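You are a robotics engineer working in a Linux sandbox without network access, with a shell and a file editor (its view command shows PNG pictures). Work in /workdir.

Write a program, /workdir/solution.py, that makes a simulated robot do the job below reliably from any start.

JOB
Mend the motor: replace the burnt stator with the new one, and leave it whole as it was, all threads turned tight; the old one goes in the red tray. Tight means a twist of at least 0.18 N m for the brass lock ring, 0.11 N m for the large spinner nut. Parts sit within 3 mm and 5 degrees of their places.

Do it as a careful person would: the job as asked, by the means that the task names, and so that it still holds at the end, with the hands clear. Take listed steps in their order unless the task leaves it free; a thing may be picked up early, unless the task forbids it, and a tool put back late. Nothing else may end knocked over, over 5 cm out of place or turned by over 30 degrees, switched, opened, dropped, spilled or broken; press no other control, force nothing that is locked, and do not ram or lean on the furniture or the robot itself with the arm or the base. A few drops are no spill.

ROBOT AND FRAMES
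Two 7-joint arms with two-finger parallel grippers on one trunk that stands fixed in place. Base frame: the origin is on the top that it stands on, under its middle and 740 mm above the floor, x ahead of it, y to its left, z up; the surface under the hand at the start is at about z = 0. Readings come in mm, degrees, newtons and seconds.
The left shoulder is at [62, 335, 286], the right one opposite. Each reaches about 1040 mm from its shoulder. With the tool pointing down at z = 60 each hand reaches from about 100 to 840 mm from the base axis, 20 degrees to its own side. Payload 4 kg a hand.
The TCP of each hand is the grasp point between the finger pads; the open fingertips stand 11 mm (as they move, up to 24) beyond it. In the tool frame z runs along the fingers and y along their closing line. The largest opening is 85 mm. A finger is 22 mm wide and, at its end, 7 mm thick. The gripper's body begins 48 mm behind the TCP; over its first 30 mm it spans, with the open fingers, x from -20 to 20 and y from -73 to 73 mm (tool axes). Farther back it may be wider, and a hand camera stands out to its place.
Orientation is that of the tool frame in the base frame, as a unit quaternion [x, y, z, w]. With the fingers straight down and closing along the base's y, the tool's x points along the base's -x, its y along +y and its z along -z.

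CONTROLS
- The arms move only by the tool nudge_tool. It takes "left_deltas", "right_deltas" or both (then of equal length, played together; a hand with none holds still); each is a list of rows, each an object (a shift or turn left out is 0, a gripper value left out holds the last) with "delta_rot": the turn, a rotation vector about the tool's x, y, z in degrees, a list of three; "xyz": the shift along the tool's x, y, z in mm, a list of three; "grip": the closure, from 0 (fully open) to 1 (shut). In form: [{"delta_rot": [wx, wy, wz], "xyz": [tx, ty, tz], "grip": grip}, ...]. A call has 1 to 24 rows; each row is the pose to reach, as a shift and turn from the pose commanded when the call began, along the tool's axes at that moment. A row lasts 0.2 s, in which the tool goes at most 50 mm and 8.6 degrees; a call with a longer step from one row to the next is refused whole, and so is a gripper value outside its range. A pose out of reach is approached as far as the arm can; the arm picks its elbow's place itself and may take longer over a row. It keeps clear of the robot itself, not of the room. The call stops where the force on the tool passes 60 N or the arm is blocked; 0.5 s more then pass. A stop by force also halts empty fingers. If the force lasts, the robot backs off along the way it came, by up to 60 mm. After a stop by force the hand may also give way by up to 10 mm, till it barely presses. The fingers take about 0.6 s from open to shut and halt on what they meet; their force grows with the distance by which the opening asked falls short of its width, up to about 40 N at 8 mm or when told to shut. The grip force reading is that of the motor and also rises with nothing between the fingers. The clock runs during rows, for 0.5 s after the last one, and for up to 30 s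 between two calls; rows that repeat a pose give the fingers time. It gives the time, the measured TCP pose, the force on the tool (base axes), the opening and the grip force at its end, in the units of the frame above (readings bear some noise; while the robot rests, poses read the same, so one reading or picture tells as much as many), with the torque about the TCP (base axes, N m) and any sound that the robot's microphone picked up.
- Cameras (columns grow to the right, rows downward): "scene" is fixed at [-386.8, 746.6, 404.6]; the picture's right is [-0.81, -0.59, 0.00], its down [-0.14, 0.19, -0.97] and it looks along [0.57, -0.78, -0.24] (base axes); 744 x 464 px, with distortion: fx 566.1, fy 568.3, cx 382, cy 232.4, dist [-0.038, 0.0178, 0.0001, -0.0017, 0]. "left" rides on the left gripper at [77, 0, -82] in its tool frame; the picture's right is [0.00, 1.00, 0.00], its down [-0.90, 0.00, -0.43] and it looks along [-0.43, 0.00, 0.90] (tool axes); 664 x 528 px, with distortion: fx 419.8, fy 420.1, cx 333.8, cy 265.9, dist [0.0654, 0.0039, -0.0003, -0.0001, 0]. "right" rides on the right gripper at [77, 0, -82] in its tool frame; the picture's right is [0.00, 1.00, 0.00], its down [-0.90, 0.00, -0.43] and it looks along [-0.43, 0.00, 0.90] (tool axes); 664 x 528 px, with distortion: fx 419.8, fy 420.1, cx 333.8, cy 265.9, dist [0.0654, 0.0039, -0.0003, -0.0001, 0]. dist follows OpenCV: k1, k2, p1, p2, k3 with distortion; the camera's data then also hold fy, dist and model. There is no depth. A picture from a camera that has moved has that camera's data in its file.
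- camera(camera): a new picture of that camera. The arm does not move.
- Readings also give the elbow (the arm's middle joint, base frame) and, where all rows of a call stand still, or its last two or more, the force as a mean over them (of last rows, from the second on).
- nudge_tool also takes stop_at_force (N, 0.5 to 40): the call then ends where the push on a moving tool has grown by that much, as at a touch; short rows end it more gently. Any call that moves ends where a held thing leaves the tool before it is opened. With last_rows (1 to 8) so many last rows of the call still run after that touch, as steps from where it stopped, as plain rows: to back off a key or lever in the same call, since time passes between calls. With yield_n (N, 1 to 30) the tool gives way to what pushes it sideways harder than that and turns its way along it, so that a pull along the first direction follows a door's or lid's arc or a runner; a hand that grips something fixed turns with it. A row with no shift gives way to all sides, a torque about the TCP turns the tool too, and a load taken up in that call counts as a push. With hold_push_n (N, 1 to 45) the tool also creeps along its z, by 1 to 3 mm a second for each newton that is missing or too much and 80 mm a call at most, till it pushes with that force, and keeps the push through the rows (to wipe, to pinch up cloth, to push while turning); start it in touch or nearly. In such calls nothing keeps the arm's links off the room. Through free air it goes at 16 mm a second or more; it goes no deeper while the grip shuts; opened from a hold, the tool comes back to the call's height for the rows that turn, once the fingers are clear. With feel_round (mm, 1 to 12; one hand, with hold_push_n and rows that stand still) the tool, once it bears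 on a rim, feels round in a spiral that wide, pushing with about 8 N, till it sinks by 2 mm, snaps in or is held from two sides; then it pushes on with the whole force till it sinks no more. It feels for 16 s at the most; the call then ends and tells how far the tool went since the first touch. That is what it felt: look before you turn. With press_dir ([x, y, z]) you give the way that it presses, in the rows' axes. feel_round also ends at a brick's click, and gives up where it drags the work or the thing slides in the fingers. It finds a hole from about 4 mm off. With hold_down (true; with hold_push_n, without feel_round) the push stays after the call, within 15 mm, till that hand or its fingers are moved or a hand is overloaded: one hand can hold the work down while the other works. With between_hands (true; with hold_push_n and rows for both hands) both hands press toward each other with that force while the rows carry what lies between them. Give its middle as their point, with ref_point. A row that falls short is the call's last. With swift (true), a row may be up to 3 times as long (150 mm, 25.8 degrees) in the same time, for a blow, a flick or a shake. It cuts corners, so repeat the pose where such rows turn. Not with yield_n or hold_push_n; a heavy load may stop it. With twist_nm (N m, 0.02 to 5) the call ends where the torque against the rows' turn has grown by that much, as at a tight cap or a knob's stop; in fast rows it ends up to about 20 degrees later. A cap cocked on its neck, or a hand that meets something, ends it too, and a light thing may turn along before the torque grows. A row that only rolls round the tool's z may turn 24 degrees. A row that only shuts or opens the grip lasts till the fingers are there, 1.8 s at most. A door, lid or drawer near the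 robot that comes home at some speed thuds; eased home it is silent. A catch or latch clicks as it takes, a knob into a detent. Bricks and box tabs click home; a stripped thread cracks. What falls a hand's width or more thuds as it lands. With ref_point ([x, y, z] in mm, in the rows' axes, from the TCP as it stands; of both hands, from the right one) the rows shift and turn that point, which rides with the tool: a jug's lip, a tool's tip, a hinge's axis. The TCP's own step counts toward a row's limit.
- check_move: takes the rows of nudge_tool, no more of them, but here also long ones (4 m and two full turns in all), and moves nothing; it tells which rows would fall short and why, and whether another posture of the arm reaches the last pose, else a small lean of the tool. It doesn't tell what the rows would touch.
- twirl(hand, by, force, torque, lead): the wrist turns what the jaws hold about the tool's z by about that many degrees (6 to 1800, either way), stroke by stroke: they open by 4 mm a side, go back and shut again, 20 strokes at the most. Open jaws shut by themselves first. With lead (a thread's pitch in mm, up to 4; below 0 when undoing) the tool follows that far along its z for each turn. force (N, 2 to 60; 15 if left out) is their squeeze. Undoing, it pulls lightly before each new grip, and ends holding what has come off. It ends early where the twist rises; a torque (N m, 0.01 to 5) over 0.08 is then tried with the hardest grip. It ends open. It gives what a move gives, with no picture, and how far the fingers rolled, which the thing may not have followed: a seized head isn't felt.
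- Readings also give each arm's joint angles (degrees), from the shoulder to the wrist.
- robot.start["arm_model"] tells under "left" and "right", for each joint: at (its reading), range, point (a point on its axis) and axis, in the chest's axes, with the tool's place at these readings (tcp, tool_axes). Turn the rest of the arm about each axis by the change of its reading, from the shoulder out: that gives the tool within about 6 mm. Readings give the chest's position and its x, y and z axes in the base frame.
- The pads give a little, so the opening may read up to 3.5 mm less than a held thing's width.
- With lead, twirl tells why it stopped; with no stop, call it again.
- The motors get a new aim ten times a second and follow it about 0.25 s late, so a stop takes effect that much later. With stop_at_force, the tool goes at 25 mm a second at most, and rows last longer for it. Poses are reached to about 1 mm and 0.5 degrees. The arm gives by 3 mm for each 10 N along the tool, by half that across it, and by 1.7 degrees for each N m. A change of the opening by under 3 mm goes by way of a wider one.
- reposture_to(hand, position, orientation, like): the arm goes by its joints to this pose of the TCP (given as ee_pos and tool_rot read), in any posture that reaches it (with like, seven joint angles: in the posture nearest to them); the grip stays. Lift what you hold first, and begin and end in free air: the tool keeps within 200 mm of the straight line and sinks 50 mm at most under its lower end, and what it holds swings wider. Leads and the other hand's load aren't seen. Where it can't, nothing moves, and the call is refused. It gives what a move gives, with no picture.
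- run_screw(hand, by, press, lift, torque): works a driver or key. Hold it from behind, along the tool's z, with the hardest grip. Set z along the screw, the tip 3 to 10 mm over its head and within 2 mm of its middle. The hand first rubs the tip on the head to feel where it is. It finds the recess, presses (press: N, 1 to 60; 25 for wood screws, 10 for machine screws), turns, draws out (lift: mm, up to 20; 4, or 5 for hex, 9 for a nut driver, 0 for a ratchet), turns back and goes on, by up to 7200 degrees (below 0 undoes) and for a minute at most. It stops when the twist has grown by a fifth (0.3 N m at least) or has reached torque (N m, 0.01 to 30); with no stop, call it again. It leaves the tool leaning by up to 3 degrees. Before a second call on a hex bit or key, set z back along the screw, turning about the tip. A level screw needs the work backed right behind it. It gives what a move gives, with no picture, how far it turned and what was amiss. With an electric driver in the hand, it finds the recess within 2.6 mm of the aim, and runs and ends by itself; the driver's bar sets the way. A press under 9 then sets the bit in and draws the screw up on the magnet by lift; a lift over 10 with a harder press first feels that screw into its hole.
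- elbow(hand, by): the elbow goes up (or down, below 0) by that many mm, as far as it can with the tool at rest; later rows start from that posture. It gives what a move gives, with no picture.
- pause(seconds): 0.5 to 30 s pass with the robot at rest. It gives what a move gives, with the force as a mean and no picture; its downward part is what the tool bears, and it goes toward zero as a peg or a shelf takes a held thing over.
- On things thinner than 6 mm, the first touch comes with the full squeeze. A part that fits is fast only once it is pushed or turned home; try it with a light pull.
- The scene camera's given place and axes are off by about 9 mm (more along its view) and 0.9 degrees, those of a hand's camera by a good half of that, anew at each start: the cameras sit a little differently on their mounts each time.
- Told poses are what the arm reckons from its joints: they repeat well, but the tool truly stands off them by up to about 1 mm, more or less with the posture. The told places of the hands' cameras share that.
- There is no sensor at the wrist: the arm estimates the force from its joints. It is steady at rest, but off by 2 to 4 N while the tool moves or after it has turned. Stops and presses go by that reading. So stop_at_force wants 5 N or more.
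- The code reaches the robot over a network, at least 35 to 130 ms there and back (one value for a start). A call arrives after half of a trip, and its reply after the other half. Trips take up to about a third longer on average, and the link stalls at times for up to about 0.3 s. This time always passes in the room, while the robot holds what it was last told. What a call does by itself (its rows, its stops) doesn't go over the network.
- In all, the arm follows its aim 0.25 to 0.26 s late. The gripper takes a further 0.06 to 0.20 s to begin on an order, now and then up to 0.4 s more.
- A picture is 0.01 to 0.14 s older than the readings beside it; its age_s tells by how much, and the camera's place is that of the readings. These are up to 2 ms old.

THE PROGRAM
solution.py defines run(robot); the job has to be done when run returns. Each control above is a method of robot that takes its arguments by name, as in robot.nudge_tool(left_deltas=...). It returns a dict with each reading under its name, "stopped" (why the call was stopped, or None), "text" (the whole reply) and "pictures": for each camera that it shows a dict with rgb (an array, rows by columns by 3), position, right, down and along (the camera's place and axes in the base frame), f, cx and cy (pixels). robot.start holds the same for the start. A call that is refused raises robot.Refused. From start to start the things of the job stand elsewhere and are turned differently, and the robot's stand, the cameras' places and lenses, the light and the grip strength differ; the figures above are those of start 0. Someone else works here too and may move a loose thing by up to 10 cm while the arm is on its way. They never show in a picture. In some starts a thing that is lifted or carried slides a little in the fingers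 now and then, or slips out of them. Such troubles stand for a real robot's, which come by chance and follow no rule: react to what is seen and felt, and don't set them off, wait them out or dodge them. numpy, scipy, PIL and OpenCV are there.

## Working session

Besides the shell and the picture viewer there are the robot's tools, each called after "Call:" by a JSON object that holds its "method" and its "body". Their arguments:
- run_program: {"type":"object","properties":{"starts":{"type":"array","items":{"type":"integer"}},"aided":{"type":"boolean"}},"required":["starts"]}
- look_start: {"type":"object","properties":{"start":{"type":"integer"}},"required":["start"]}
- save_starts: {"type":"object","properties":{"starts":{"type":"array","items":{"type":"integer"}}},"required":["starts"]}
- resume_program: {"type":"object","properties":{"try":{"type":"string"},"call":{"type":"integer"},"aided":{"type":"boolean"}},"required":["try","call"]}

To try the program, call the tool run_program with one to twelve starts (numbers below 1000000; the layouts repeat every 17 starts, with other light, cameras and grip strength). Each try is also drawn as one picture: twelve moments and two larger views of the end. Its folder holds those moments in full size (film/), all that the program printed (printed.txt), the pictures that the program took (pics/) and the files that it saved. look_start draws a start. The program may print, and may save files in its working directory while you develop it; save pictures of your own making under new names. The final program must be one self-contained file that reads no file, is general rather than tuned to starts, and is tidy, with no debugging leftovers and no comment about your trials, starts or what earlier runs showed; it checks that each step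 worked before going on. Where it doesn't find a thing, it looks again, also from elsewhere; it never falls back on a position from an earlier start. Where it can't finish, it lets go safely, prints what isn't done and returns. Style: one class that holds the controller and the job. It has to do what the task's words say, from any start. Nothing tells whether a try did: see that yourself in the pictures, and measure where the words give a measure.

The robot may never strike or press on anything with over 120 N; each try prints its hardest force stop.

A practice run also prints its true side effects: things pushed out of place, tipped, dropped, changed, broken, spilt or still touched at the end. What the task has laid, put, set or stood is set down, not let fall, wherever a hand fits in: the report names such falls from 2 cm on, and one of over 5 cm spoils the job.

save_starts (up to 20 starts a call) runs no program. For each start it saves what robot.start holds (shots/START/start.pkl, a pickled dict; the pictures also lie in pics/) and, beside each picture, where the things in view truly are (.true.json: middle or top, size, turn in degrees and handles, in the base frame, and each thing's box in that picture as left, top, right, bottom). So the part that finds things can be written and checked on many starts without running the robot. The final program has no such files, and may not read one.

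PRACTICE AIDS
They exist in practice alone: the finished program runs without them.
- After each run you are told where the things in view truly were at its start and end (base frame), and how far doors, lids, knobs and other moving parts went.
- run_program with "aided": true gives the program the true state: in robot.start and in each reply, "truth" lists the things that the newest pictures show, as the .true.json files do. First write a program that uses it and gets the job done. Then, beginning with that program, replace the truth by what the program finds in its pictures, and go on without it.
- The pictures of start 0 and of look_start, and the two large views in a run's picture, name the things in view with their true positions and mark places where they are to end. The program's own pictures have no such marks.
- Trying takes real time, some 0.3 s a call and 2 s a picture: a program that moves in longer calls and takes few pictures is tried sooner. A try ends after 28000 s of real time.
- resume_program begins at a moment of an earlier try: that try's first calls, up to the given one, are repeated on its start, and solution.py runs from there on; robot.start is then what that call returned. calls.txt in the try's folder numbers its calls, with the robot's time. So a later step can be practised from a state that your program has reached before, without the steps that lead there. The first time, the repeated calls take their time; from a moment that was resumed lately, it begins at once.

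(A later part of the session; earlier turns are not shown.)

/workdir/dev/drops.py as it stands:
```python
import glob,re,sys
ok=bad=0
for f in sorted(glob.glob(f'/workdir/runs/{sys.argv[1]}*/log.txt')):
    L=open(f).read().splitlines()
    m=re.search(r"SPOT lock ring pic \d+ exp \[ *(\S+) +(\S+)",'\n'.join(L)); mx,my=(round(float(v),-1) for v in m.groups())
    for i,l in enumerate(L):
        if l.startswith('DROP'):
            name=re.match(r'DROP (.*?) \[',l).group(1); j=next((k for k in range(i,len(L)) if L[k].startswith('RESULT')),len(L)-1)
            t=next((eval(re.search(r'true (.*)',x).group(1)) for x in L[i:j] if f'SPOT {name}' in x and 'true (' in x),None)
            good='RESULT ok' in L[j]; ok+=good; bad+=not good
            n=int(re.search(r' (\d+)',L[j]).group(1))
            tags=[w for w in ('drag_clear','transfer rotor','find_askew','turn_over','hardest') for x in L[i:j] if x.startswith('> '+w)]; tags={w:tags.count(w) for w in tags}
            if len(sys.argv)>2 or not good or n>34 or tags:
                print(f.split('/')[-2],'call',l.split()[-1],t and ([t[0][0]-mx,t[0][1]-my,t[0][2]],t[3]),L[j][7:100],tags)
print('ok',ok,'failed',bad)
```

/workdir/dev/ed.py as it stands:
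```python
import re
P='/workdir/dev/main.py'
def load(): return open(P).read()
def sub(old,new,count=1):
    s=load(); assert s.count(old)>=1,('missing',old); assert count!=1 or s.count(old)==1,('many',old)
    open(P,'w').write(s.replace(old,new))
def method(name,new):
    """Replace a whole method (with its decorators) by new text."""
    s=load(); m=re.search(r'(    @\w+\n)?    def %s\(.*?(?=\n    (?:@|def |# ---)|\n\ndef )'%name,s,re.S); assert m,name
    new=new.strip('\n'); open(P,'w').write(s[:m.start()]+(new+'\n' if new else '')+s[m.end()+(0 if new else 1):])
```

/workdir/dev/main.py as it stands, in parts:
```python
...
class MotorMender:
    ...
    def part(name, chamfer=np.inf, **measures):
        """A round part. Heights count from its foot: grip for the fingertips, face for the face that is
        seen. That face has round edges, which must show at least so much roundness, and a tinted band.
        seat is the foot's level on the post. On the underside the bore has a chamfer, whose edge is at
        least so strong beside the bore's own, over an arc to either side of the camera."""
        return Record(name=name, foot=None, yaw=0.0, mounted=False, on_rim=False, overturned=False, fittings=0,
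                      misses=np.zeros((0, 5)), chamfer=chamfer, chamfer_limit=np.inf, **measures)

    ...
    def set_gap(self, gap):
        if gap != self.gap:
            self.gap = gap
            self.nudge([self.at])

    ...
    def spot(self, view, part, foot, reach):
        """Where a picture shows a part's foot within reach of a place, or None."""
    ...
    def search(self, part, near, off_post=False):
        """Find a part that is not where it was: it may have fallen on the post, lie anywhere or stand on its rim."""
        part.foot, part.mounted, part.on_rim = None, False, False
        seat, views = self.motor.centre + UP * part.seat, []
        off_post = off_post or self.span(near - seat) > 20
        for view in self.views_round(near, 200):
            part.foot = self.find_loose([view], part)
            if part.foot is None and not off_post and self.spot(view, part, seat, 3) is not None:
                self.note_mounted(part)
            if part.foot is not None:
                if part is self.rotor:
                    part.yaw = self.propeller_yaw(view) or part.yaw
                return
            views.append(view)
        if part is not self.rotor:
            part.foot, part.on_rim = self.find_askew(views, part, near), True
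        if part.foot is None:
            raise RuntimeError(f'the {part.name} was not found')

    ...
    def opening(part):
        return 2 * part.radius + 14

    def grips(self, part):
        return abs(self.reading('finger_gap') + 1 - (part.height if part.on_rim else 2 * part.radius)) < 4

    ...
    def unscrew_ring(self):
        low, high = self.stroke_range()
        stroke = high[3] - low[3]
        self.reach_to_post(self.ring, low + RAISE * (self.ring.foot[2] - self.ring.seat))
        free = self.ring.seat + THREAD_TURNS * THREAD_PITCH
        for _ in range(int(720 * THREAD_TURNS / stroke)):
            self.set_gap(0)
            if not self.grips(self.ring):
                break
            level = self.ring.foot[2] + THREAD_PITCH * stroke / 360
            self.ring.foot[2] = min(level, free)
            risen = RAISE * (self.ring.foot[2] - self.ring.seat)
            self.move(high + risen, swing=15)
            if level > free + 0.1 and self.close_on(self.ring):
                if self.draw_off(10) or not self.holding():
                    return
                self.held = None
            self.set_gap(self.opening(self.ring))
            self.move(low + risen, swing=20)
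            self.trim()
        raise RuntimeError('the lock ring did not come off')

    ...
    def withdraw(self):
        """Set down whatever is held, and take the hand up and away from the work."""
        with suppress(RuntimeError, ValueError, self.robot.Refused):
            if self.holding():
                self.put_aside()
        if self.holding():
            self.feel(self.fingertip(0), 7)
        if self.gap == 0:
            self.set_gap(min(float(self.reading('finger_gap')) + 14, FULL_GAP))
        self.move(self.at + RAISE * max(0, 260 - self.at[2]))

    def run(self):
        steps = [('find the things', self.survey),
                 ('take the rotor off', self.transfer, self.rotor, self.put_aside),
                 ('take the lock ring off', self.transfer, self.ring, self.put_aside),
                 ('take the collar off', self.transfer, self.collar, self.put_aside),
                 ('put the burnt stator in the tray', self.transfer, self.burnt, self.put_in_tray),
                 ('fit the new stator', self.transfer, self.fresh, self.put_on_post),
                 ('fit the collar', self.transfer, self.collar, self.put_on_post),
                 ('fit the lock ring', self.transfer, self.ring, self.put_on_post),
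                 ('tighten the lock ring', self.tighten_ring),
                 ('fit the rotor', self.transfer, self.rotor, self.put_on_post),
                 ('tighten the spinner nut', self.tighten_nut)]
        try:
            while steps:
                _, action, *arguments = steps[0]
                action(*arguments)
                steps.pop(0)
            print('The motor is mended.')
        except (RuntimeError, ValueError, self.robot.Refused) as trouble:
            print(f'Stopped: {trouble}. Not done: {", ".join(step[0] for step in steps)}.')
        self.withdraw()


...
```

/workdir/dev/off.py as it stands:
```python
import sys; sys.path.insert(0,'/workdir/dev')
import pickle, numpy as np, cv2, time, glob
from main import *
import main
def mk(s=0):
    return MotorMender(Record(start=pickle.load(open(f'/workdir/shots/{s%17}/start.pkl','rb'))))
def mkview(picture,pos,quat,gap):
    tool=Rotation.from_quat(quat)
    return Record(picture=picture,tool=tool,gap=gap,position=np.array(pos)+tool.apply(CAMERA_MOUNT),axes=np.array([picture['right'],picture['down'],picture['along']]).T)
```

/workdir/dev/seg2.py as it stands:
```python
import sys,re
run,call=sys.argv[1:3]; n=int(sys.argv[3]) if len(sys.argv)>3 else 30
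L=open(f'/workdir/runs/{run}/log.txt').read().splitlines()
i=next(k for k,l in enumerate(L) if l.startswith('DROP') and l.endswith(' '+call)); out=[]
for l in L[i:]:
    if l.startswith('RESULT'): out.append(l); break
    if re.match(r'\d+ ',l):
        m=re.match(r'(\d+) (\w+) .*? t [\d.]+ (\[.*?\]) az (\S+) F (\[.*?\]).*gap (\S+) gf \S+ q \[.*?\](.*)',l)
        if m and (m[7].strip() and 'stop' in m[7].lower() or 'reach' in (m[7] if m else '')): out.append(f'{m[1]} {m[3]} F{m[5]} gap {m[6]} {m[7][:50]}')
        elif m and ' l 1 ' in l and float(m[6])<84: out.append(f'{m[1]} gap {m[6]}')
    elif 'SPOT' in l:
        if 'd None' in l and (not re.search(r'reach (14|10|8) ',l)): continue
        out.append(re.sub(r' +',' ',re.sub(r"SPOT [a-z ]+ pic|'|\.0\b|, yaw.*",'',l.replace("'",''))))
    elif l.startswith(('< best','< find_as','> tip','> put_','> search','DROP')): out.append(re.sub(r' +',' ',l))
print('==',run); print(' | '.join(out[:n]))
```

Call:
{"method": "run_program", "body": {"starts": [2,3,4,5,6,8,10,11,12,14,15,16], "aided": true}}

```text
start 2: the program ran to its end; ended at 1518 s after 851 calls; force stops 0; side effects: none; picture: runs/043_start2/film.png
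truly, at the start (base frame, mm): new stator middle [233.0, -245.0, 9.0], turned 145.0 degrees; long propeller middle [160.0, -100.0, 86.0], turned -75.0 degrees; blue washer middle [160.0, -100.0, 93.0], turned -90.0 degrees; rotor bell middle [160.0, -100.0, 71.0], turned -90.0 degrees; large spinner nut middle [160.0, -100.0, 108.0], turned -90.0 degrees; scrap top [417.0, 235.0, 4.0], turned 175.0 degrees; leaflet middle [431.0, -95.0, 133.0], turned -95.0 degrees; red tray middle [417.0, 235.0, 14.0], turned 175.0 degrees; orange wire reel middle [530.0, -660.0, 25.0], turned -90.0 degrees
truly, at the end (base frame, mm): new stator middle [160.0, -100.0, 48.0], turned -52.0 degrees; white spacer collar middle [137.0, -144.0, 22.0], turned 109.0 degrees; long propeller middle [198.0, 25.0, 49.0], turned -75.0 degrees; blue washer middle [198.0, 25.0, 56.0], turned -90.0 degrees; brass lock ring middle [160.0, -100.0, 70.0], turned 125.0 degrees; rotor bell middle [198.0, 25.0, 34.0], turned -90.0 degrees; large spinner nut middle [198.0, 25.0, 71.0], turned -90.0 degrees; burnt stator middle [418.0, 235.0, 13.0], turned 58.0 degrees; scrap top [417.0, 235.0, 4.0], turned 175.0 degrees; leaflet middle [431.0, -95.0, 133.0], turned -95.0 degrees
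FAIL the collar was not found
Stopped: end. Not done: tighten the lock ring, fit the rotor, tighten the spinner nut.
calls 851 pics 208 cpu 194

start 3: the program ran to its end; ended at 768 s after 423 calls; force stops 0; side effects: none; picture: runs/043_start3/film.png
truly, at the start (base frame, mm): new stator middle [148.0, -181.0, 9.0], turned 175.0 degrees; long propeller middle [160.0, 0.0, 86.0], turned -75.0 degrees; blue washer middle [160.0, 0.0, 93.0], turned -90.0 degrees; brass lock ring middle [160.0, 0.0, 67.0], turned -90.0 degrees; rotor bell middle [160.0, 0.0, 71.0], turned -90.0 degrees; large spinner nut middle [160.0, 0.0, 108.0], turned -90.0 degrees; burnt stator middle [160.0, 0.0, 48.0], turned -90.0 degrees; scrap top [353.0, 284.0, 4.0], turned 175.0 degrees; leaflet middle [422.0, -13.0, 133.0], turned -83.0 degrees; red tray middle [353.0, 284.0, 14.0], turned 175.0 degrees
truly, at the end (base frame, mm): new stator middle [60.0, -20.0, 9.0], turned -15.0 degrees; white spacer collar middle [161.0, 0.0, 42.0], turned -45.0 degrees; long propeller middle [261.0, -71.0, 49.0], turned -75.0 degrees; blue washer middle [261.0, -71.0, 56.0], turned -90.0 degrees; brass lock ring middle [160.0, 0.0, 70.0], turned 155.0 degrees; rotor bell middle [261.0, -71.0, 34.0], turned -90.0 degrees; large spinner nut middle [261.0, -71.0, 71.0], turned -90.0 degrees; burnt stator middle [355.0, 284.0, 13.0], turned 61.0 degrees; leaflet middle [422.0, -13.0, 133.0], turned -83.0 degrees; red tray middle [353.0, 284.0, 14.0], turned 175.0 degrees
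FAIL there is no room to reach the new stator
Stopped: end. Not done: tighten the lock ring, fit the rotor, tighten the spinner nut.
calls 423 pics 84 cpu 70

start 4: the program ran to its end; ended at 876 s after 459 calls; force stops 0; side effects: none; picture: runs/043_start4/film.png
truly, at the start (base frame, mm): new stator middle [36.0, -190.0, 9.0], turned -73.0 degrees; long propeller middle [160.0, 0.0, 86.0], turned -75.0 degrees; blue washer middle [160.0, 0.0, 93.0], turned -90.0 degrees; rotor bell middle [160.0, 0.0, 71.0], turned -90.0 degrees; large spinner nut middle [160.0, 0.0, 108.0], turned -90.0 degrees; scrap top [405.0, 252.0, 4.0], turned 139.0 degrees; leaflet middle [443.0, -114.0, 133.0], turned -84.0 degrees; red tray middle [405.0, 252.0, 14.0], turned 139.0 degrees
truly, at the end (base frame, mm): new stator middle [160.0, 0.0, 48.0], turned 29.0 degrees; white spacer collar middle [160.0, 0.0, 60.0], turned 59.0 degrees; long propeller middle [277.0, -22.0, 49.0], turned -75.0 degrees; blue washer middle [277.0, -22.0, 56.0], turned -90.0 degrees; brass lock ring middle [187.0, -52.0, 22.0], turned 96.0 degrees; rotor bell middle [277.0, -22.0, 34.0], turned -90.0 degrees; large spinner nut middle [277.0, -22.0, 71.0], turned -90.0 degrees; burnt stator middle [407.0, 252.0, 13.0], turned -126.0 degrees; leaflet middle [443.0, -114.0, 133.0], turned -84.0 degrees; red tray middle [405.0, 252.0, 14.0], turned 139.0 degrees
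FAIL the lock ring did not come off
Stopped: end. Not done: tighten the lock ring, fit the rotor, tighten the spinner nut.
calls 459 pics 87 cpu 73

start 5: the program ran to its end; ended at 1055 s after 591 calls; force stops 0; side effects: none; picture: runs/043_start5/film.png
truly, at the start (base frame, mm): new stator middle [214.0, -268.0, 9.0], turned 24.0 degrees; long propeller middle [160.0, -100.0, 86.0], turned -75.0 degrees; blue washer middle [160.0, -100.0, 93.0], turned -90.0 degrees; rotor bell middle [160.0, -100.0, 71.0], turned -90.0 degrees; large spinner nut middle [160.0, -100.0, 108.0], turned -90.0 degrees; scrap top [417.0, 265.0, 4.0], turned 134.0 degrees; leaflet middle [408.0, -210.0, 133.0], turned -98.0 degrees
truly, at the end (base frame, mm): new stator middle [160.0, -100.0, 48.0], turned 1.0 degrees; white spacer collar middle [161.0, -100.0, 60.0], turned 5.0 degrees; long propeller middle [198.0, 26.0, 49.0], turned -75.0 degrees; blue washer middle [198.0, 27.0, 56.0], turned -90.0 degrees; brass lock ring middle [160.0, -100.0, 70.0], turned -9.0 degrees; rotor bell middle [198.0, 26.0, 34.0], turned -90.0 degrees; large spinner nut middle [198.0, 26.0, 71.0], turned -90.0 degrees; burnt stator middle [417.0, 266.0, 13.0], turned -121.0 degrees; scrap top [417.0, 265.0, 4.0], turned 134.0 degrees; leaflet middle [408.0, -210.0, 133.0], turned -98.0 degrees
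Stopped: end. Not done: tighten the lock ring, fit the rotor, tighten the spinner nut.
calls 591 pics 125 cpu 97

start 6: the program ran to its end; ended at 1129 s after 630 calls; force stops 0; side effects: none; picture: runs/043_start6/film.png
truly, at the start (base frame, mm): new stator middle [85.0, -239.0, 9.0], turned -104.0 degrees; long propeller middle [110.0, -50.0, 86.0], turned -75.0 degrees; blue washer middle [110.0, -50.0, 93.0], turned -90.0 degrees; rotor bell middle [110.0, -50.0, 71.0], turned -90.0 degrees; large spinner nut middle [110.0, -50.0, 108.0], turned -90.0 degrees; scrap top [331.0, 305.0, 4.0], turned 139.0 degrees; leaflet middle [403.0, -47.0, 133.0], turned -73.0 degrees; orange wire reel middle [480.0, -610.0, 25.0], turned -90.0 degrees; red tray middle [331.0, 305.0, 14.0], turned 139.0 degrees
truly, at the end (base frame, mm): new stator middle [110.0, -50.0, 48.0], turned -145.0 degrees; white spacer collar middle [110.0, -50.0, 60.0], turned -62.0 degrees; long propeller middle [214.0, -39.0, 49.0], turned -81.0 degrees; blue washer middle [214.0, -39.0, 56.0], turned -96.0 degrees; brass lock ring middle [110.0, -50.0, 70.0], turned -139.0 degrees; rotor bell middle [214.0, -39.0, 34.0], turned -96.0 degrees; large spinner nut middle [214.0, -39.0, 71.0], turned -96.0 degrees; burnt stator middle [332.0, 306.0, 13.0], turned -119.0 degrees; scrap top [331.0, 305.0, 4.0], turned 139.0 degrees; leaflet middle [403.0, -47.0, 133.0], turned -73.0 degrees
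Stopped: end. Not done: tighten the lock ring, fit the rotor, tighten the spinner nut.
calls 630 pics 129 cpu 98

start 8: the program ran to its end; ended at 900 s after 532 calls; force stops 0; side effects: none; picture: runs/043_start8/film.png
truly, at the start (base frame, mm): new stator middle [119.0, -231.0, 9.0], turned -96.0 degrees; long propeller middle [160.0, 0.0, 86.0], turned -75.0 degrees; brass lock ring middle [160.0, 0.0, 67.0], turned -90.0 degrees; rotor bell middle [160.0, 0.0, 71.0], turned -90.0 degrees; large spinner nut middle [160.0, 0.0, 108.0], turned -90.0 degrees; burnt stator middle [160.0, 0.0, 48.0], turned -90.0 degrees; scrap top [358.0, 402.0, 4.0], turned 176.0 degrees; leaflet middle [397.0, -32.0, 133.0], turned -93.0 degrees; red tray middle [358.0, 402.0, 14.0], turned 176.0 degrees
truly, at the end (base frame, mm): new stator middle [160.0, 0.0, 48.0], turned 9.0 degrees; white spacer collar middle [98.0, -60.0, 3.0], turned -116.0 degrees; long propeller middle [231.0, -118.0, 49.0], turned -61.0 degrees; blue washer middle [231.0, -118.0, 56.0], turned -76.0 degrees; brass lock ring middle [160.0, 0.0, 70.0], turned 93.0 degrees; rotor bell middle [231.0, -118.0, 34.0], turned -90.0 degrees; large spinner nut middle [231.0, -118.0, 71.0], turned -90.0 degrees; burnt stator middle [359.0, 402.0, 13.0], turned -90.0 degrees; scrap top [358.0, 402.0, 4.0], turned 176.0 degrees; leaflet middle [397.0, -32.0, 133.0], turned -93.0 degrees
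FAIL there is no room to reach the collar
Stopped: end. Not done: tighten the lock ring, fit the rotor, tighten the spinner nut.
calls 532 pics 118 cpu 103

start 10: the program ran to its end; ended at 922 s after 517 calls; force stops 0; side effects: none; picture: runs/043_start10/film.png
truly, at the start (base frame, mm): long propeller middle [160.0, -100.0, 86.0], turned -75.0 degrees; blue washer middle [160.0, -100.0, 93.0], turned -90.0 degrees; rotor bell middle [160.0, -100.0, 71.0], turned -90.0 degrees; large spinner nut middle [160.0, -100.0, 108.0], turned -90.0 degrees; scrap top [441.0, 161.0, 4.0], turned 178.0 degrees; red tray middle [441.0, 161.0, 14.0], turned 178.0 degrees; leaflet middle [365.0, -228.0, 133.0], turned -95.0 degrees; orange wire reel middle [530.0, -660.0, 25.0], turned -90.0 degrees
truly, at the end (base frame, mm): new stator middle [160.0, -100.0, 48.0], turned -173.0 degrees; white spacer collar middle [160.0, -100.0, 60.0], turned -101.0 degrees; long propeller middle [183.0, 41.0, 49.0], turned -75.0 degrees; blue washer middle [183.0, 41.0, 56.0], turned -102.0 degrees; brass lock ring middle [160.0, -100.0, 70.0], turned 126.0 degrees; rotor bell middle [182.0, 41.0, 34.0], turned -116.0 degrees; large spinner nut middle [182.0, 41.0, 71.0], turned -116.0 degrees; leaflet middle [365.0, -228.0, 133.0], turned -95.0 degrees
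Stopped: end. Not done: tighten the lock ring, fit the rotor, tighten the spinner nut.
calls 517 pics 110 cpu 84

start 11: the program ran to its end; ended at 1086 s after 582 calls; force stops 0; side effects: none; picture: runs/043_start11/film.png
truly, at the start (base frame, mm): new stator middle [37.0, -120.0, 9.0], turned 7.0 degrees; long propeller middle [110.0, 50.0, 86.0], turned -75.0 degrees; blue washer middle [110.0, 50.0, 93.0], turned -90.0 degrees; rotor bell middle [110.0, 50.0, 71.0], turned -90.0 degrees; large spinner nut middle [110.0, 50.0, 108.0], turned -90.0 degrees; scrap top [471.0, 409.0, 4.0], turned 153.0 degrees; purple stock bin middle [450.0, 630.0, 35.0], turned -86.0 degrees; leaflet middle [349.0, 66.0, 133.0], turned -73.0 degrees; red tray middle [471.0, 409.0, 14.0], turned 153.0 degrees
truly, at the end (base frame, mm): new stator middle [110.0, 51.0, 48.0], turned 92.0 degrees; white spacer collar middle [110.0, 50.0, 60.0], turned 25.0 degrees; long propeller middle [214.0, -36.0, 49.0], turned -77.0 degrees; blue washer middle [214.0, -36.0, 56.0], turned -90.0 degrees; brass lock ring middle [110.0, 50.0, 70.0], turned -63.0 degrees; rotor bell middle [213.0, -36.0, 34.0], turned -94.0 degrees; large spinner nut middle [213.0, -36.0, 71.0], turned -94.0 degrees; burnt stator middle [471.0, 408.0, 13.0], turned -90.0 degrees; scrap top [471.0, 409.0, 4.0], turned 153.0 degrees; leaflet middle [349.0, 66.0, 133.0], turned -73.0 degrees
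Stopped: end. Not done: tighten the lock ring, fit the rotor, tighten the spinner nut.
calls 582 pics 114 cpu 89

start 12: the program ran to its end; ended at 971 s after 559 calls; force stops 0; side effects: none; picture: runs/043_start12/film.png
truly, at the start (base frame, mm): new stator middle [34.0, -103.0, 9.0], turned 74.0 degrees; long propeller middle [160.0, 0.0, 86.0], turned -75.0 degrees; blue washer middle [160.0, 0.0, 93.0], turned -90.0 degrees; rotor bell middle [160.0, 0.0, 71.0], turned -90.0 degrees; large spinner nut middle [160.0, 0.0, 108.0], turned -90.0 degrees; scrap top [425.0, 373.0, 4.0], turned -171.0 degrees; leaflet middle [449.0, 23.0, 133.0], turned -83.0 degrees; red tray middle [425.0, 373.0, 14.0], turned -171.0 degrees; purple stock bin middle [500.0, 580.0, 35.0], turned -86.0 degrees
truly, at the end (base frame, mm): new stator middle [160.0, 0.0, 48.0], turned 69.0 degrees; white spacer collar middle [160.0, 0.0, 60.0], turned 31.0 degrees; long propeller middle [279.0, -8.0, 49.0], turned -75.0 degrees; blue washer middle [279.0, -8.0, 56.0], turned -90.0 degrees; brass lock ring middle [160.0, 0.0, 70.0], turned 19.0 degrees; rotor bell middle [279.0, -8.0, 34.0], turned -90.0 degrees; large spinner nut middle [279.0, -8.0, 71.0], turned -90.0 degrees; burnt stator middle [424.0, 374.0, 13.0], turned -90.0 degrees; scrap top [425.0, 373.0, 4.0], turned -171.0 degrees; leaflet middle [449.0, 23.0, 133.0], turned -83.0 degrees
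Stopped: end. Not done: tighten the lock ring, fit the rotor, tighten the spinner nut.
calls 559 pics 114 cpu 95

start 14: the program ran to its end; ended at 971 s after 524 calls; force stops 0; side effects: none; picture: runs/043_start14/film.png
truly, at the start (base frame, mm): new stator middle [7.0, -202.0, 9.0], turned -58.0 degrees; long propeller middle [160.0, -200.0, 86.0], turned -75.0 degrees; rotor bell middle [160.0, -200.0, 71.0], turned -90.0 degrees; large spinner nut middle [160.0, -200.0, 108.0], turned -90.0 degrees; scrap top [409.0, 228.0, 4.0], turned 148.0 degrees; leaflet middle [435.0, -173.0, 133.0], turned -87.0 degrees; orange wire reel middle [530.0, -760.0, 25.0], turned -90.0 degrees
truly, at the end (base frame, mm): new stator middle [160.0, -200.0, 48.0], turned -140.0 degrees; white spacer collar middle [160.0, -200.0, 60.0], turned -56.0 degrees; long propeller middle [279.0, -247.0, 49.0], turned -105.0 degrees; blue washer middle [279.0, -247.0, 56.0], turned -120.0 degrees; brass lock ring middle [160.0, -200.0, 70.0], turned -41.0 degrees; rotor bell middle [279.0, -247.0, 34.0], turned -120.0 degrees; large spinner nut middle [279.0, -247.0, 71.0], turned -120.0 degrees; burnt stator middle [409.0, 230.0, 13.0], turned -121.0 degrees; scrap top [409.0, 228.0, 4.0], turned 148.0 degrees; leaflet middle [435.0, -173.0, 133.0], turned -87.0 degrees
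Stopped: end. Not done: tighten the lock ring, fit the rotor, tighten the spinner nut.
calls 524 pics 107 cpu 84

start 15: the program ran to its end; ended at 904 s after 497 calls; force stops 0; side effects: none; picture: runs/043_start15/film.png
truly, at the start (base frame, mm): long propeller middle [160.0, -100.0, 86.0], turned -75.0 degrees; blue washer middle [160.0, -100.0, 93.0], turned -90.0 degrees; rotor bell middle [160.0, -100.0, 71.0], turned -90.0 degrees; large spinner nut middle [160.0, -100.0, 108.0], turned -90.0 degrees; scrap top [362.0, 287.0, 4.0], turned 138.0 degrees; leaflet middle [410.0, -64.0, 133.0], turned -83.0 degrees; orange wire reel middle [530.0, -660.0, 25.0], turned -90.0 degrees
truly, at the end (base frame, mm): new stator middle [160.0, -100.0, 48.0], turned -83.0 degrees; white spacer collar middle [160.0, -100.0, 60.0], turned 155.0 degrees; long propeller middle [197.0, 27.0, 49.0], turned -75.0 degrees; blue washer middle [198.0, 27.0, 56.0], turned -90.0 degrees; brass lock ring middle [160.0, -100.0, 70.0], turned 80.0 degrees; rotor bell middle [197.0, 27.0, 34.0], turned -90.0 degrees; large spinner nut middle [197.0, 27.0, 71.0], turned -90.0 degrees; burnt stator middle [362.0, 288.0, 13.0], turned -123.0 degrees; scrap top [362.0, 287.0, 4.0], turned 138.0 degrees; leaflet middle [411.0, -64.0, 133.0], turned -83.0 degrees
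Stopped: end. Not done: tighten the lock ring, fit the rotor, tighten the spinner nut.
calls 497 pics 101 cpu 79

start 16: the program ran to its end; ended at 839 s after 460 calls; force stops 0; side effects: ms bell is still touched; picture: runs/043_start16/film.png
truly, at the start (base frame, mm): new stator middle [84.0, -185.0, 9.0], turned -66.0 degrees; long propeller middle [110.0, 50.0, 86.0], turned -75.0 degrees; blue washer middle [110.0, 50.0, 93.0], turned -90.0 degrees; rotor bell middle [110.0, 50.0, 71.0], turned -90.0 degrees; large spinner nut middle [110.0, 50.0, 108.0], turned -90.0 degrees; scrap top [330.0, 383.0, 4.0], turned -175.0 degrees; leaflet middle [291.0, 64.0, 133.0], turned -85.0 degrees; red tray middle [330.0, 383.0, 14.0], turned -175.0 degrees; purple stock bin middle [450.0, 630.0, 35.0], turned -86.0 degrees
truly, at the end (base frame, mm): new stator middle [180.0, 37.0, 19.0], turned 17.0 degrees; white spacer collar middle [145.0, 13.0, 13.0], turned 15.0 degrees; long propeller middle [150.0, -102.0, 71.0], turned -70.0 degrees; blue washer middle [150.0, -102.0, 79.0], turned -88.0 degrees; brass lock ring middle [22.0, -133.0, 5.0], turned 124.0 degrees; rotor bell middle [150.0, -102.0, 56.0], turned -88.0 degrees; large spinner nut middle [149.0, -102.0, 93.0], turned -88.0 degrees; leaflet middle [293.0, 64.0, 133.0], turned -85.0 degrees
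FAIL the new stator was not found
:
           ~~~~^^^^^^
  File "solution.py", line 1409, in f
    r = getattr(MotorMender, name)(s, *a, **k)
  File "solution.py", line 987, in pick_loose
    pose = self.find_close(part)
  File "solution.py", line 964, in find_close
    self.transfer(self.rotor, self.put_aside)
    ~~~~~~~~~~~~~^^^^^^^^^^^^^^^^^^^^^^^^^^^^
  File "solution.py", line 1409, in f
    r = getattr(MotorMender, name)(s, *a, **k)
  File "solution.py", line 1364, in transfer
    return _transfer(s, part, put)
  File "solution.py", line 1300, in transfer
    elif put():
         ~~~^^
  File "solution.py", line 1409, in f
    r = getattr(MotorMender, name)(s, *a, **k)
  File "solution.py", line 1031, in put_aside
    cost -= 0.15 * np.minimum(self.span(feet - self.fresh.foot), 130)
                                        ~~~~~^~~~~~~~~~~~~~~~~
TypeError: unsupported operand type(s) for -: 'float' and 'NoneType'

calls 460 pics 101 cpu 100
```

```bash
cd /workdir/dev && cp main_v6.py ../solution.py && python3 drops.py 043 && python3 seg2.py 043_start16 $(grep -a '^DROP' ../runs/043_start16/log.txt | head -3 | tail -1 | awk '{print $NF}') 14
```

```text
043_start10 call 184 ([100.0, 31.0, 9.0], 0) ok new stator 35 {'transfer rotor': 1}
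043_start10 call 287 ([16.0, -72.0, 9.0], 148) ok collar 49 {}
043_start10 call 376 ([-41.0, -11.0, 22.0], 90) ok lock ring 71 {'find_askew': 1}
043_start10 call 458 ([-84.0, -30.0, 5.0], 180) ok lock ring 58 {'turn_over': 1}
043_start11 call 186 ([142.0, -47.0, 20.0], 135) ok new stator 39 {}
043_start11 call 236 ([97.0, -15.0, 9.0], 0) ok new stator 53 {'transfer rotor': 1}
043_start11 call 301 ([129.0, -45.0, 3.0], 0) ok collar 31 {'transfer rotor': 1}
043_start11 call 371 ([42.0, -93.0, 3.0], 180) ok collar 58 {'turn_over': 1}
043_start11 call 442 ([38.0, -36.0, 15.0], 180) ok lock ring 41 {'drag_clear': 1, 'transfer rotor': 1}
043_start11 call 522 ([29.0, -43.0, 15.0], 180) ok lock ring 59 {'turn_over': 1}
043_start12 call 185 ([-57.0, -49.0, 17.0], 25) ok new stator 59 {}
043_start12 call 327 ([-22.0, -104.0, 3.0], 180) ok collar 58 {'turn_over': 1}
043_start12 call 397 ([14.0, -29.0, 22.0], 90) ok lock ring 56 {'drag_clear': 1, 'find_askew': 1}
043_start12 call 498 ([-3.0, -35.0, 22.0], 90) ok lock ring 60 {'find_askew': 1}
043_start14 call 197 ([74.0, 85.0, 9.0], 180) ok new stator 72 {'transfer rotor': 1, 'turn_over': 1}
043_start14 call 309 ([-118.0, 23.0, 12.0], 90) ok collar 57 {'find_askew': 1}
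043_start14 call 377 ([-27.0, 34.0, 13.0], 180) ok collar 58 {'turn_over': 1}
043_start15 call 185 ([70.0, -25.0, 19.0], 90) ok new stator 57 {'find_askew': 1}
043_start15 call 313 ([17.0, -30.0, 13.0], 180) ok collar 26 {'drag_clear': 1}
043_start15 call 438 ([48.0, -54.0, 15.0], 180) ok lock ring 58 {'turn_over': 1}
043_start16 call 185 ([75.0, -20.0, 20.0], 90) ok new stator 59 {'find_askew': 1}
043_start16 call 255 ([71.0, -12.0, 19.0], 90) FAIL new stator 178 the new stator was not found {'find_askew': 5}Traceback (most recent call last):
  File "/workdir/dev/drops.py", line 11, in <module>
    n=int(re.search(r' (\d+)',L[j]).group(1))
          ^^^^^^^^^^^^^^^^^^^^^^^^^^^^^^^
AttributeError: 'NoneType' object has no attribute 'group'
```

```bash
cd /workdir/dev && sed -i "s/n=int(re.search(r' (\\\\d+)',L\[j\]).group(1))/n=int((re.search(r' (\\\\d+)',L[j]) or [0,0])[1])/" drops.py && python3 drops.py 043 | sed -n '23,80p'
```

```text
043_start16 call 448 ([35.0, -37.0, 13.0], 180) side {'transfer rotor': 1}
043_start2 call 141 ([100.0, -15.0, 13.0], 166) ok new stator 42 {'find_askew': 1}
043_start2 call 222 ([126.0, -128.0, 20.0], 90) ok new stator 60 {'find_askew': 1}
043_start2 call 328 ([-13.0, -33.0, 13.0], 180) FAIL collar 419 the collar was not found {'drag_clear': 5, 'find_askew': 11}
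043_start3 call 155 ([-100.0, -20.0, 9.0], 180) FAIL new stator 4 there is no room to reach the new stator {'drag_clear': 1}
043_start3 call 230 ([4.0, -87.0, 3.0], 180) ok collar 65 {'turn_over': 1}
043_start3 call 364 ([156.0, -4.0, 12.0], 90) ok lock ring 58 {'drag_clear': 1, 'find_askew': 1}
043_start4 call 199 ([-40.0, 113.0, 9.0], 180) ok new stator 60 {'turn_over': 1}
043_start4 call 328 ([19.0, -33.0, 13.0], 180) ok collar 83 {'drag_clear': 1, 'turn_over': 1}
043_start4 call 423 ([27.0, -52.0, 22.0], 90) FAIL lock ring 33 the lock ring did not come off {}
043_start5 call 184 ([40.0, -51.0, 19.0], 180) ok new stator 98 {'turn_over': 1}
043_start5 call 411 ([-43.0, -23.0, 15.0], 0) ok lock ring 44 {}
043_start5 call 466 ([-85.0, 58.0, 12.0], 90) ok lock ring 124 {'turn_over': 1}
043_start6 call 227 ([-50.0, -90.0, 9.0], 180) ok new stator 85 {'turn_over': 2}
043_start6 call 324 ([119.0, -117.0, 12.0], 90) ok collar 57 {'find_askew': 1}
043_start6 call 422 ([6.0, -31.0, 13.0], 0) ok collar 100 {'turn_over': 2}
043_start8 call 127 ([-40.0, -51.0, 19.0], 180) ok new stator 38 {'transfer rotor': 1}
043_start8 call 281 ([-11.0, -42.0, 19.0], 32) FAIL collar 6 there is no room to reach the collar {'drag_clear': 1}
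043_start8 call 328 ([-17.0, -28.0, 23.0], 90) ok lock ring 172 {'find_askew': 4}
ok 92 failed 6
```

```bash
cd /workdir/dev && python3 seg2.py 043_start4 423 30; python3 seg2.py 043_start16 255 40; python3 seg2.py 043_start8 281 20; python3 seg2.py 043_start2 328 40
```

```text
== 043_start4
DROP lock ring [158.7 -18.2 143.3 -73.9 0.1] call 423 | > search lock ring  | < best_pose [158.7 -18.2 200. -74.2 0. ] | < best_pose [158.7 -18.2 200. 15.8 0. ] | < best_pose [ 158.7 -18.2 280. -154.2 0. ] |  86 exp [160.4 -0.4 63. ] reach 3 d [-2.2 -1.3] true ([187, -52, 22], 5, tilt, 90 | 450 gap 39.9 | 453 [160.8, 0.1, 132.1] F[2.6, -0.3, -1.3] gap 39.9  left hand out of reach, approached as far as the  | 456 gap 14.1 | RESULT FAIL lock ring 33 the lock ring did not come off
== 043_start16
DROP new stator [114.6 26.6 145.3 -2.2 -0.2] call 255 | > search new stator  | < best_pose [114.6 26.6 200. -79.8 0. ] | < best_pose [114.6 26.6 200. 10.2 0. ] | < best_pose [ 114.6 26.6 280. -159.8 0. ] | < find_askew [179.6 37.8 0. ] | < best_pose [179.6 37.8 52. -72.8 0. ] | 284 gap 30.0 | 291 gap 0.0 | 292 gap 54.3 | > search new stator  | < best_pose [179.6 37.8 200. -67.8 0. ] | < best_pose [179.6 37.8 200. 22.2 0. ] | < best_pose [ 179.6 37.8 280. -147.8 0. ] | 301 [179.7, 37.9, 279.9] F[-0.3, -0.4, 0.7] gap 85.3  left hand out of reach, approached as far as the  | < find_askew [181.7 36.6 0. ] | < best_pose [ 179.9 28.8 52. -102.5 0. ] | 322 gap 30.5 | 325 [207.9, -58.6, 196.7] F[1.7, -1.7, -1.6] gap 30.5  left hand out of reach, approached as far as the  | 329 [178.4, 27.9, 56.7] F[-0.1, -0.4, 0.7] gap 30.8  stopped in row 19 (left hand): the force on the t | 330 [178.4, 27.5, 56.7] F[-0.6, 0.6, 3.1] gap 30.5  stopped in row 3 (left hand): the force on the to | > search new stator  |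 < best_pose [181.7 36.6 200. -67.5 0. ] | < best_pose [181.7 36.6 200. 22.5 0. ] | < best_pose [ 181.7 36.6 280. -147.5 0. ] | < find_askew [180. 36. 0.] | < best_pose [ 177.6 28.4 52. -107.8 0. ] | 359 gap 30.0 | 362 [229.6, -89.5, 195.9] F[0.1, -0.1, -0.9] gap 30.0  left hand out of reach, approached as far as the  | 366 [177.4, 28.3, 56.9] F[1.2, -0.7, 1.3] gap 30.5  stopped in row 19 (left hand): the force on the t | 367 [177.4, 28.2, 56.9] F[0.1, -0.5, 1.6] gap 30.0  stopped in row 3 (left hand): the force on the to | > search new stator  | < best_pose [180. 36. 200. -67.8 0. ] | < best_pose [180. 36. 200. 22.2 0. ] | < best_pose [ 180. 36. 280. -147.8 0. ] | < find_askew [181. 36. 0.] | < best_pose [181. 36. 52. -72.7 0. ] | 396 gap 30.8 | 399 [227.2, -74.4, 196.4] F[0.5, -0.6, -1.0] gap 30.8  left hand out of reach, approached as far as the  | 404 gap 21.6
== 043_start8
DROP collar [144.1 -48.1 130.6 -76.7 -0.1] call 281 | > search collar  | < best_pose [144.1 -48.1 200. -77.5 0. ] | < best_pose [144.1 -48.1 200. 12.5 0. ] |  52 exp [219.7 -31.9 0. ] reach 251 d [-76.4 -10.4] true ([149, -42, 19], 7, tilt, 32 |  52 exp [143.2 -42.4 10. ] reach 10 d [ 3.2 -0. ] true ([149, -42, 19], 7, tilt, 32 | RESULT FAIL collar 6 there is no room to reach the collar
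== 043_start2
DROP collar [ 153.9 -129.5 146.1 -59.6 0. ] call 328 | > search collar  | < best_pose [ 153.9 -129.5 200. -78.4 0. ] |  67 exp [ 169. -204.3 0. ] reach 252 d [-23.2 73.9] true ([147, -133, 13], 10, tilt, 180 |  67 exp [ 145.8 -130.3 10. ] reach 10 d [ 1. -2.6] true ([147, -133, 13], 10, tilt, 180 | < best_pose [ 129.4 -139. 40. -161.6 0. ] | 333 gap 0.0 | 335 [129.1, -138.7, 39.6] F[-0.8, 0.9, 1.6] gap 0.0  stopped in row 12 (left hand): the force on the t | 336 [129.1, -138.8, 39.6] F[0.1, 0.4, 0.3] gap 0.0  stopped in row 3 (left hand): the force on the to | > search collar  | < best_pose [ 129.6 -139.4 200. -81.6 0. ] |  68 exp [ 140.3 -216.2 0. ] reach 248 d [ 4.6 84.5] true ([145, -135, 13], 10, tilt, 180 |  68 exp [ 144.9 -131.7 10. ] reach 10 d [-0.1 -3. ] true ([145, -135, 13], 10, tilt, 180 | < best_pose [ 129.1 -143.9 40. -141.6 0. ] | 342 gap 0.0 | 344 [128.1, -143.7, 39.7] F[0.0, 0.0, 2.4] gap 0.0  stopped in row 11 (left hand): the force on the t | 345 [128.2, -143.8, 39.7] F[-0.1, -0.1, 0.6] gap 0.0  stopped in row 3 (left hand): the force on the to | > search collar  | < best_pose [ 129.2 -140. 200. -81.6 0. ] | < best_pose [ 129.2 -140. 200. 8.4 0. ] | < best_pose [ 129.2 -140. 280. -161.6 0. ] | < find_askew [ 201. -100. 10.] | < best_pose [ 209. -107.6 59. -43.7 0. ] | 375 gap 0.0 | > search collar  | < best_pose [ 193.7 -126.4 200. -73.7 0. ] | < best_pose [ 193.7 -126.4 200. 16.3 0. ] | < best_pose [ 193.7 -126.4 280. -153.7 0. ] | 388 [193.6, -125.8, 278.5] F[-4.3, 2.2, -5.1] gap 85.3  left hand out of reach, approached as far as the  | < find_askew [ 202. -100. 10.] | < best_pose [ 208.5 -108.9 59. -53.7 0. ] | 409 gap 0.0 | > search collar  | < best_pose [ 193.7 -126.4 200. -73.7 0. ] | 417 [192.7, -127.7, 197.3] F[0.0, 0.1, -0.6] gap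 85.3  left hand out of reach, approached as far as the  | < best_pose [ 193.7 -126.4 200. 16.3 0. ] | < best_pose [ 193.7 -126.4 280. -153.7 0. ] | < find_askew [ 202. -100. 10.] | < best_pose [ 208.5 -108.9 59. -53.7 0. ] | 443 gap 0.0
```

```bash
cd /workdir/runs && for r in 043_start10 043_start8; do echo == $r; grep -a -E "SPOT rotor|propeller_yaw [-0-9]|> transfer rotor|DROP|> drag|> tip" $r/log.txt | cut -c1-200 | sed 's/  */ /g' | head -32; done; python3 - <<'EOF'
import pickle
for r in ('043_start10','043_start8','043_start11','043_start6'):
    d=pickle.load(open(f'/workdir/runs/{r}/log.pkl','rb')); last=None
    for v in d['views']:
        t=v['truth']
        if 'long propeller' in t and 'rotor bell' in t:
            k=(t['long propeller']['yaw'],t['rotor bell']['yaw'])
            if k!=last: print(r,v['index'],k,t['rotor bell']['centre'],t['rotor bell']['tilt']); last=k
EOF
```

```text
== 043_start10
< propeller_yaw -76.0
> transfer rotor f
 SPOT rotor pic 7 exp [160.2 -99.6 37. ] reach 8 d [-0.2 0.7] true ([160.0, -100.0, 71.0], 37.0, 'tilt', 0, 'yaw', -90.0)
 SPOT rotor pic 8 exp [198. 26. 0.] reach 14 d [-0.8 1. ] true ([197.0, 26.0, 34.0], 0.0, 'tilt', 0, 'yaw', -90.0)
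DROP new stator [ 158.6 -155.9 115. -58.7 -0. ] call 125
DROP new stator [247.3 -18.8 145.6 -80.8 -0.1] call 154
DROP new stator [173.9 -88.1 145.1 -77.9 -0.1] call 184
> transfer rotor f
 SPOT rotor pic 31 exp [197.2 27. -0. ] reach 14 d [-0.9 -0.9] true ([196.0, 25.0, 34.0], 0.0, 'tilt', 0, 'yaw', -87.0)
< propeller_yaw -46.063550037754936
 SPOT rotor pic 32 exp [196.3 26.1 -0. ] reach 14 d [-0.1 -0.2] true ([196.0, 25.0, 34.0], 0.0, 'tilt', 0, 'yaw', -87.0)
< propeller_yaw -46.063550037754936
 SPOT rotor pic 33 exp [196.2 25.9 -0. ] reach 8 d [0.2 0.2] true ([197.0, 25.0, 34.0], 0.0, 'tilt', 0, 'yaw', -87.0)
 SPOT rotor pic 34 exp [182. 42. 0.] reach 14 d [ 0.2 -0.2] true ([182.0, 41.0, 34.0], 0.0, 'tilt', 0, 'yaw', -116.0)
DROP collar [ 169.8 -124.4 141.4 -76.4 0.1] call 231
DROP collar [ 185.9 -162. 91.6 -75.8 -0. ] call 259
DROP collar [ 177.2 -139.6 126.6 -76.1 -0.1] call 287
> tip_over collar
DROP lock ring [ 122.9 -117.6 142.4 -81.7 -0. ] call 348
DROP lock ring [ 127. -115.1 145.2 -81.2 0. ] call 376
> tip_over lock ring
DROP lock ring [ 121.8 -119.9 139.3 -79.3 -0. ] call 458
== 043_start8
< propeller_yaw -76.0
> transfer rotor f
 SPOT rotor pic 7 exp [159. -0.2 37. ] reach 8 d [-0.4 1.2] true ([160.0, 0.0, 71.0], 37.0, 'tilt', 0, 'yaw', -90.0)
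 SPOT rotor pic 8 exp [ 182. -118. 0.] reach 14 d [-0.3 -0.2] true ([183.0, -118.0, 34.0], 0.0, 'tilt', 0, 'yaw', -60.0)
DROP new stator [138.8 -28.6 145.2 -59.3 0.1] call 127
> transfer rotor f
 SPOT rotor pic 19 exp [ 181.7 -118.2 -0. ] reach 14 d [-0. 0.1] true ([183.0, -118.0, 34.0], 0.0, 'tilt', 0, 'yaw', -60.0)
< propeller_yaw -32.854791281076956
 SPOT rotor pic 20 exp [ 181.7 -118.1 -0. ] reach 14 d [ 0.2 -0.3] true ([183.0, -118.0, 34.0], 0.0, 'tilt', 0, 'yaw', -60.0)
< propeller_yaw -32.854791281076956
 SPOT rotor pic 21 exp [ 181.8 -118.4 -0. ] reach 8 d [-0.2 0.3] true ([183.0, -118.0, 34.0], 0.0, 'tilt', 0, 'yaw', -60.0)
 SPOT rotor pic 22 exp [ 230. -118. 0.] reach 14 d [-0.1 0.7] true ([231.0, -118.0, 34.0], 0.0, 'tilt', 0, 'yaw', -90.0)
DROP new stator [153.2 -60.2 128.2 -53.7 0.1] call 177
DROP new stator [156.6 -35.6 143.9 -77.5 0. ] call 218
DROP collar [153.1 -16.4 144.2 -74.6 -0.1] call 252
DROP collar [144.1 -48.1 130.6 -76.7 -0.1] call 281
> drag_clear collar
DROP lock ring [180.8 30.3 145.1 -65.6 0.1] call 300
DROP lock ring [154.1 -26.5 143.8 -74.8 -0.1] call 328
> tip_over lock ring
DROP lock ring [149.1 -51.7 128.6 -76.2 0.1] call 511
043_start10 0 (-75.0, -90.0) [160.0, -100.0, 71.0] 0
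043_start10 30 (-45.0, -87.0) [196.0, 25.0, 34.0] 0
043_start10 34 (-75.0, -116.0) [182.0, 41.0, 34.0] 0
043_start8 0 (-75.0, -90.0) [160.0, 0.0, 71.0] 0
043_start8 8 (-45.0, -60.0) [183.0, -118.0, 34.0] 0
043_start8 18 (-31.0, -60.0) [183.0, -118.0, 34.0] 0
043_start8 22 (-61.0, -90.0) [231.0, -118.0, 34.0] 0
043_start11 0 (-75.0, -90.0) [110.0, 50.0, 71.0] 0
043_start11 24 (-77.0, -94.0) [216.0, -23.0, 34.0] 0
043_start11 47 (-107.0, -123.0) [230.0, -117.0, 34.0] 0
043_start11 57 (-107.0, -124.0) [230.0, -117.0, 34.0] 0
043_start11 58 (-77.0, -94.0) [198.0, -54.0, 34.0] 0
043_start6 0 (-75.0, -90.0) [110.0, -50.0, 71.0] 0
043_start6 8 (-81.0, -96.0) [214.0, -39.0, 34.0] 0
```

```bash
cd /workdir/dev && export OMP_NUM_THREADS=1 && python3 - <<'EOF'
from ed import *
sub("""            if part.foot is None and not off_post and self.spot(view, part, seat, 3) is not None:
""","""            if part.foot is None and not off_post and len(views) < 3 and self.spot(view, part, seat, 3) is not None:
""")
sub("""            if not self.grips(self.ring):
                break
            level = self.ring.foot[2]""","""            if not self.grips(self.ring):
                self.set_gap(self.opening(self.ring))
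                self.search(self.ring, self.ring.foot, off_post=True)
                return
            level = self.ring.foot[2]""")
sub("with suppress(RuntimeError, ValueError, self.robot.Refused):","with suppress(Exception):")
sub("except (RuntimeError, ValueError, self.robot.Refused) as trouble:","except Exception as trouble:")
EOF
awk 'length>120' main.py; python3 -m pyflakes main.py 2>&1 | head; timeout 560 python3 sim.py 2>&1 | tail -20 | cut -c1-170
```

```text
python3.13: No module named pyflakes
0 The motor is mended. cpu 18 n 151 zmax 126 roto[198.  26.] lock[ 166. -230.] coll[ 230. -198.] 
1 The motor is mended. cpu 20 n 152 zmax 126 roto[166.  58.] lock[  54. -150.] coll[ 166. -230.] 
2 The motor is mended. cpu 16 n 152 zmax 126 roto[262. -86.] lock[  54. -150.] coll[ 150. -230.] 
3 The motor is mended. cpu 17 n 151 zmax 126 roto[262. -22.] lock[ 182. -118.] coll[ 102. -118.] 
4 The motor is mended. cpu 19 n 152 zmax 126 roto[262. -22.] lock[ 166. -118.] coll[246. 138.] 
5 The motor is mended. cpu 19 n 151 zmax 126 roto[262. -86.] lock[  54. -150.] coll[ 166. -214.] 
6 The motor is mended. cpu 16 n 176 zmax 126 roto[214. -38.] lock[ 118. -166.] coll[  38. -166.] grip the new stator:14 tilt -10; fit the new stator:14 tilt -10
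7 The motor is mended. cpu 17 n 154 zmax 126 roto[ 166. -118.] lock[214. 106.] coll[  86. -150.] 
8 The motor is mended. cpu 16 n 154 zmax 126 roto[ 182. -118.] lock[230. 122.] coll[ 102. -150.] 
9 The motor is mended. cpu 17 n 183 zmax 126 roto[182. -70.] lock[  86. -134.] coll[  22. -150.] grip the new stator:14 tilt -10; fit the new stator:14 tilt -10
10 The motor is mended. cpu 17 n 151 zmax 126 roto[198.  26.] lock[  54. -150.] coll[ 214. -230.] 
11 The motor is mended. cpu 16 n 181 zmax 215 roto[214. -22.] lock[ 150. -102.] coll[ 102. -166.] 
12 The motor is mended. cpu 17 n 152 zmax 126 roto[278.  -6.] lock[ 166. -118.] coll[ 230. -118.] 
13 The motor is mended. cpu 17 n 160 zmax 160 roto[134.  74.] lock[ 102. -214.] coll[278. 170.] set the burnt stator down:14 tilt -6; grip the new stator:14 tilt -10; fit
14 The motor is mended. cpu 18 n 152 zmax 126 roto[ 262. -214.] lock[182. -70.] coll[ 198. -326.] 
15 The motor is mended. cpu 18 n 151 zmax 126 roto[ 262. -134.] lock[ 166. -230.] coll[198.  26.] 
16 The motor is mended. cpu 17 n 183 zmax 215 roto[ 150. -118.] lock[  22. -134.] coll[ 262. -230.] 
```

```bash
cd /workdir && cp dev/main.py dev/main_v7.py && cp dev/main.py solution.py && md5sum solution.py && cat dev/sheet2.py
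```

```text
0bdeb86fa739bfe001daf7ddf2f50e57  solution.py
import glob,sys,os
from PIL import Image,ImageDraw
def sheet(files,out,cols=6,w=300):
    h=w*528//664; rows=(len(files)+cols-1)//cols
    S=Image.new('RGB',(cols*w,rows*h))
    for k,f in enumerate(files):
        im=Image.open(f).convert('RGB').resize((w,h)); ImageDraw.Draw(im).text((3,3),f.split('/')[-3][4:]+' '+os.path.basename(f),fill=(255,255,0))
        S.paste(im,(k%cols*w,k//cols*h))
    S.save(out)
L=lambda d:sorted(glob.glob(f'/workdir/runs/{d}/pics/*_left.png'))
if __name__=='__main__':
    for d in sys.argv[1:]:
        sheet(L(d)[8:],f'/workdir/dev/extra_{d[9:]}.png',cols=6,w=250)
```

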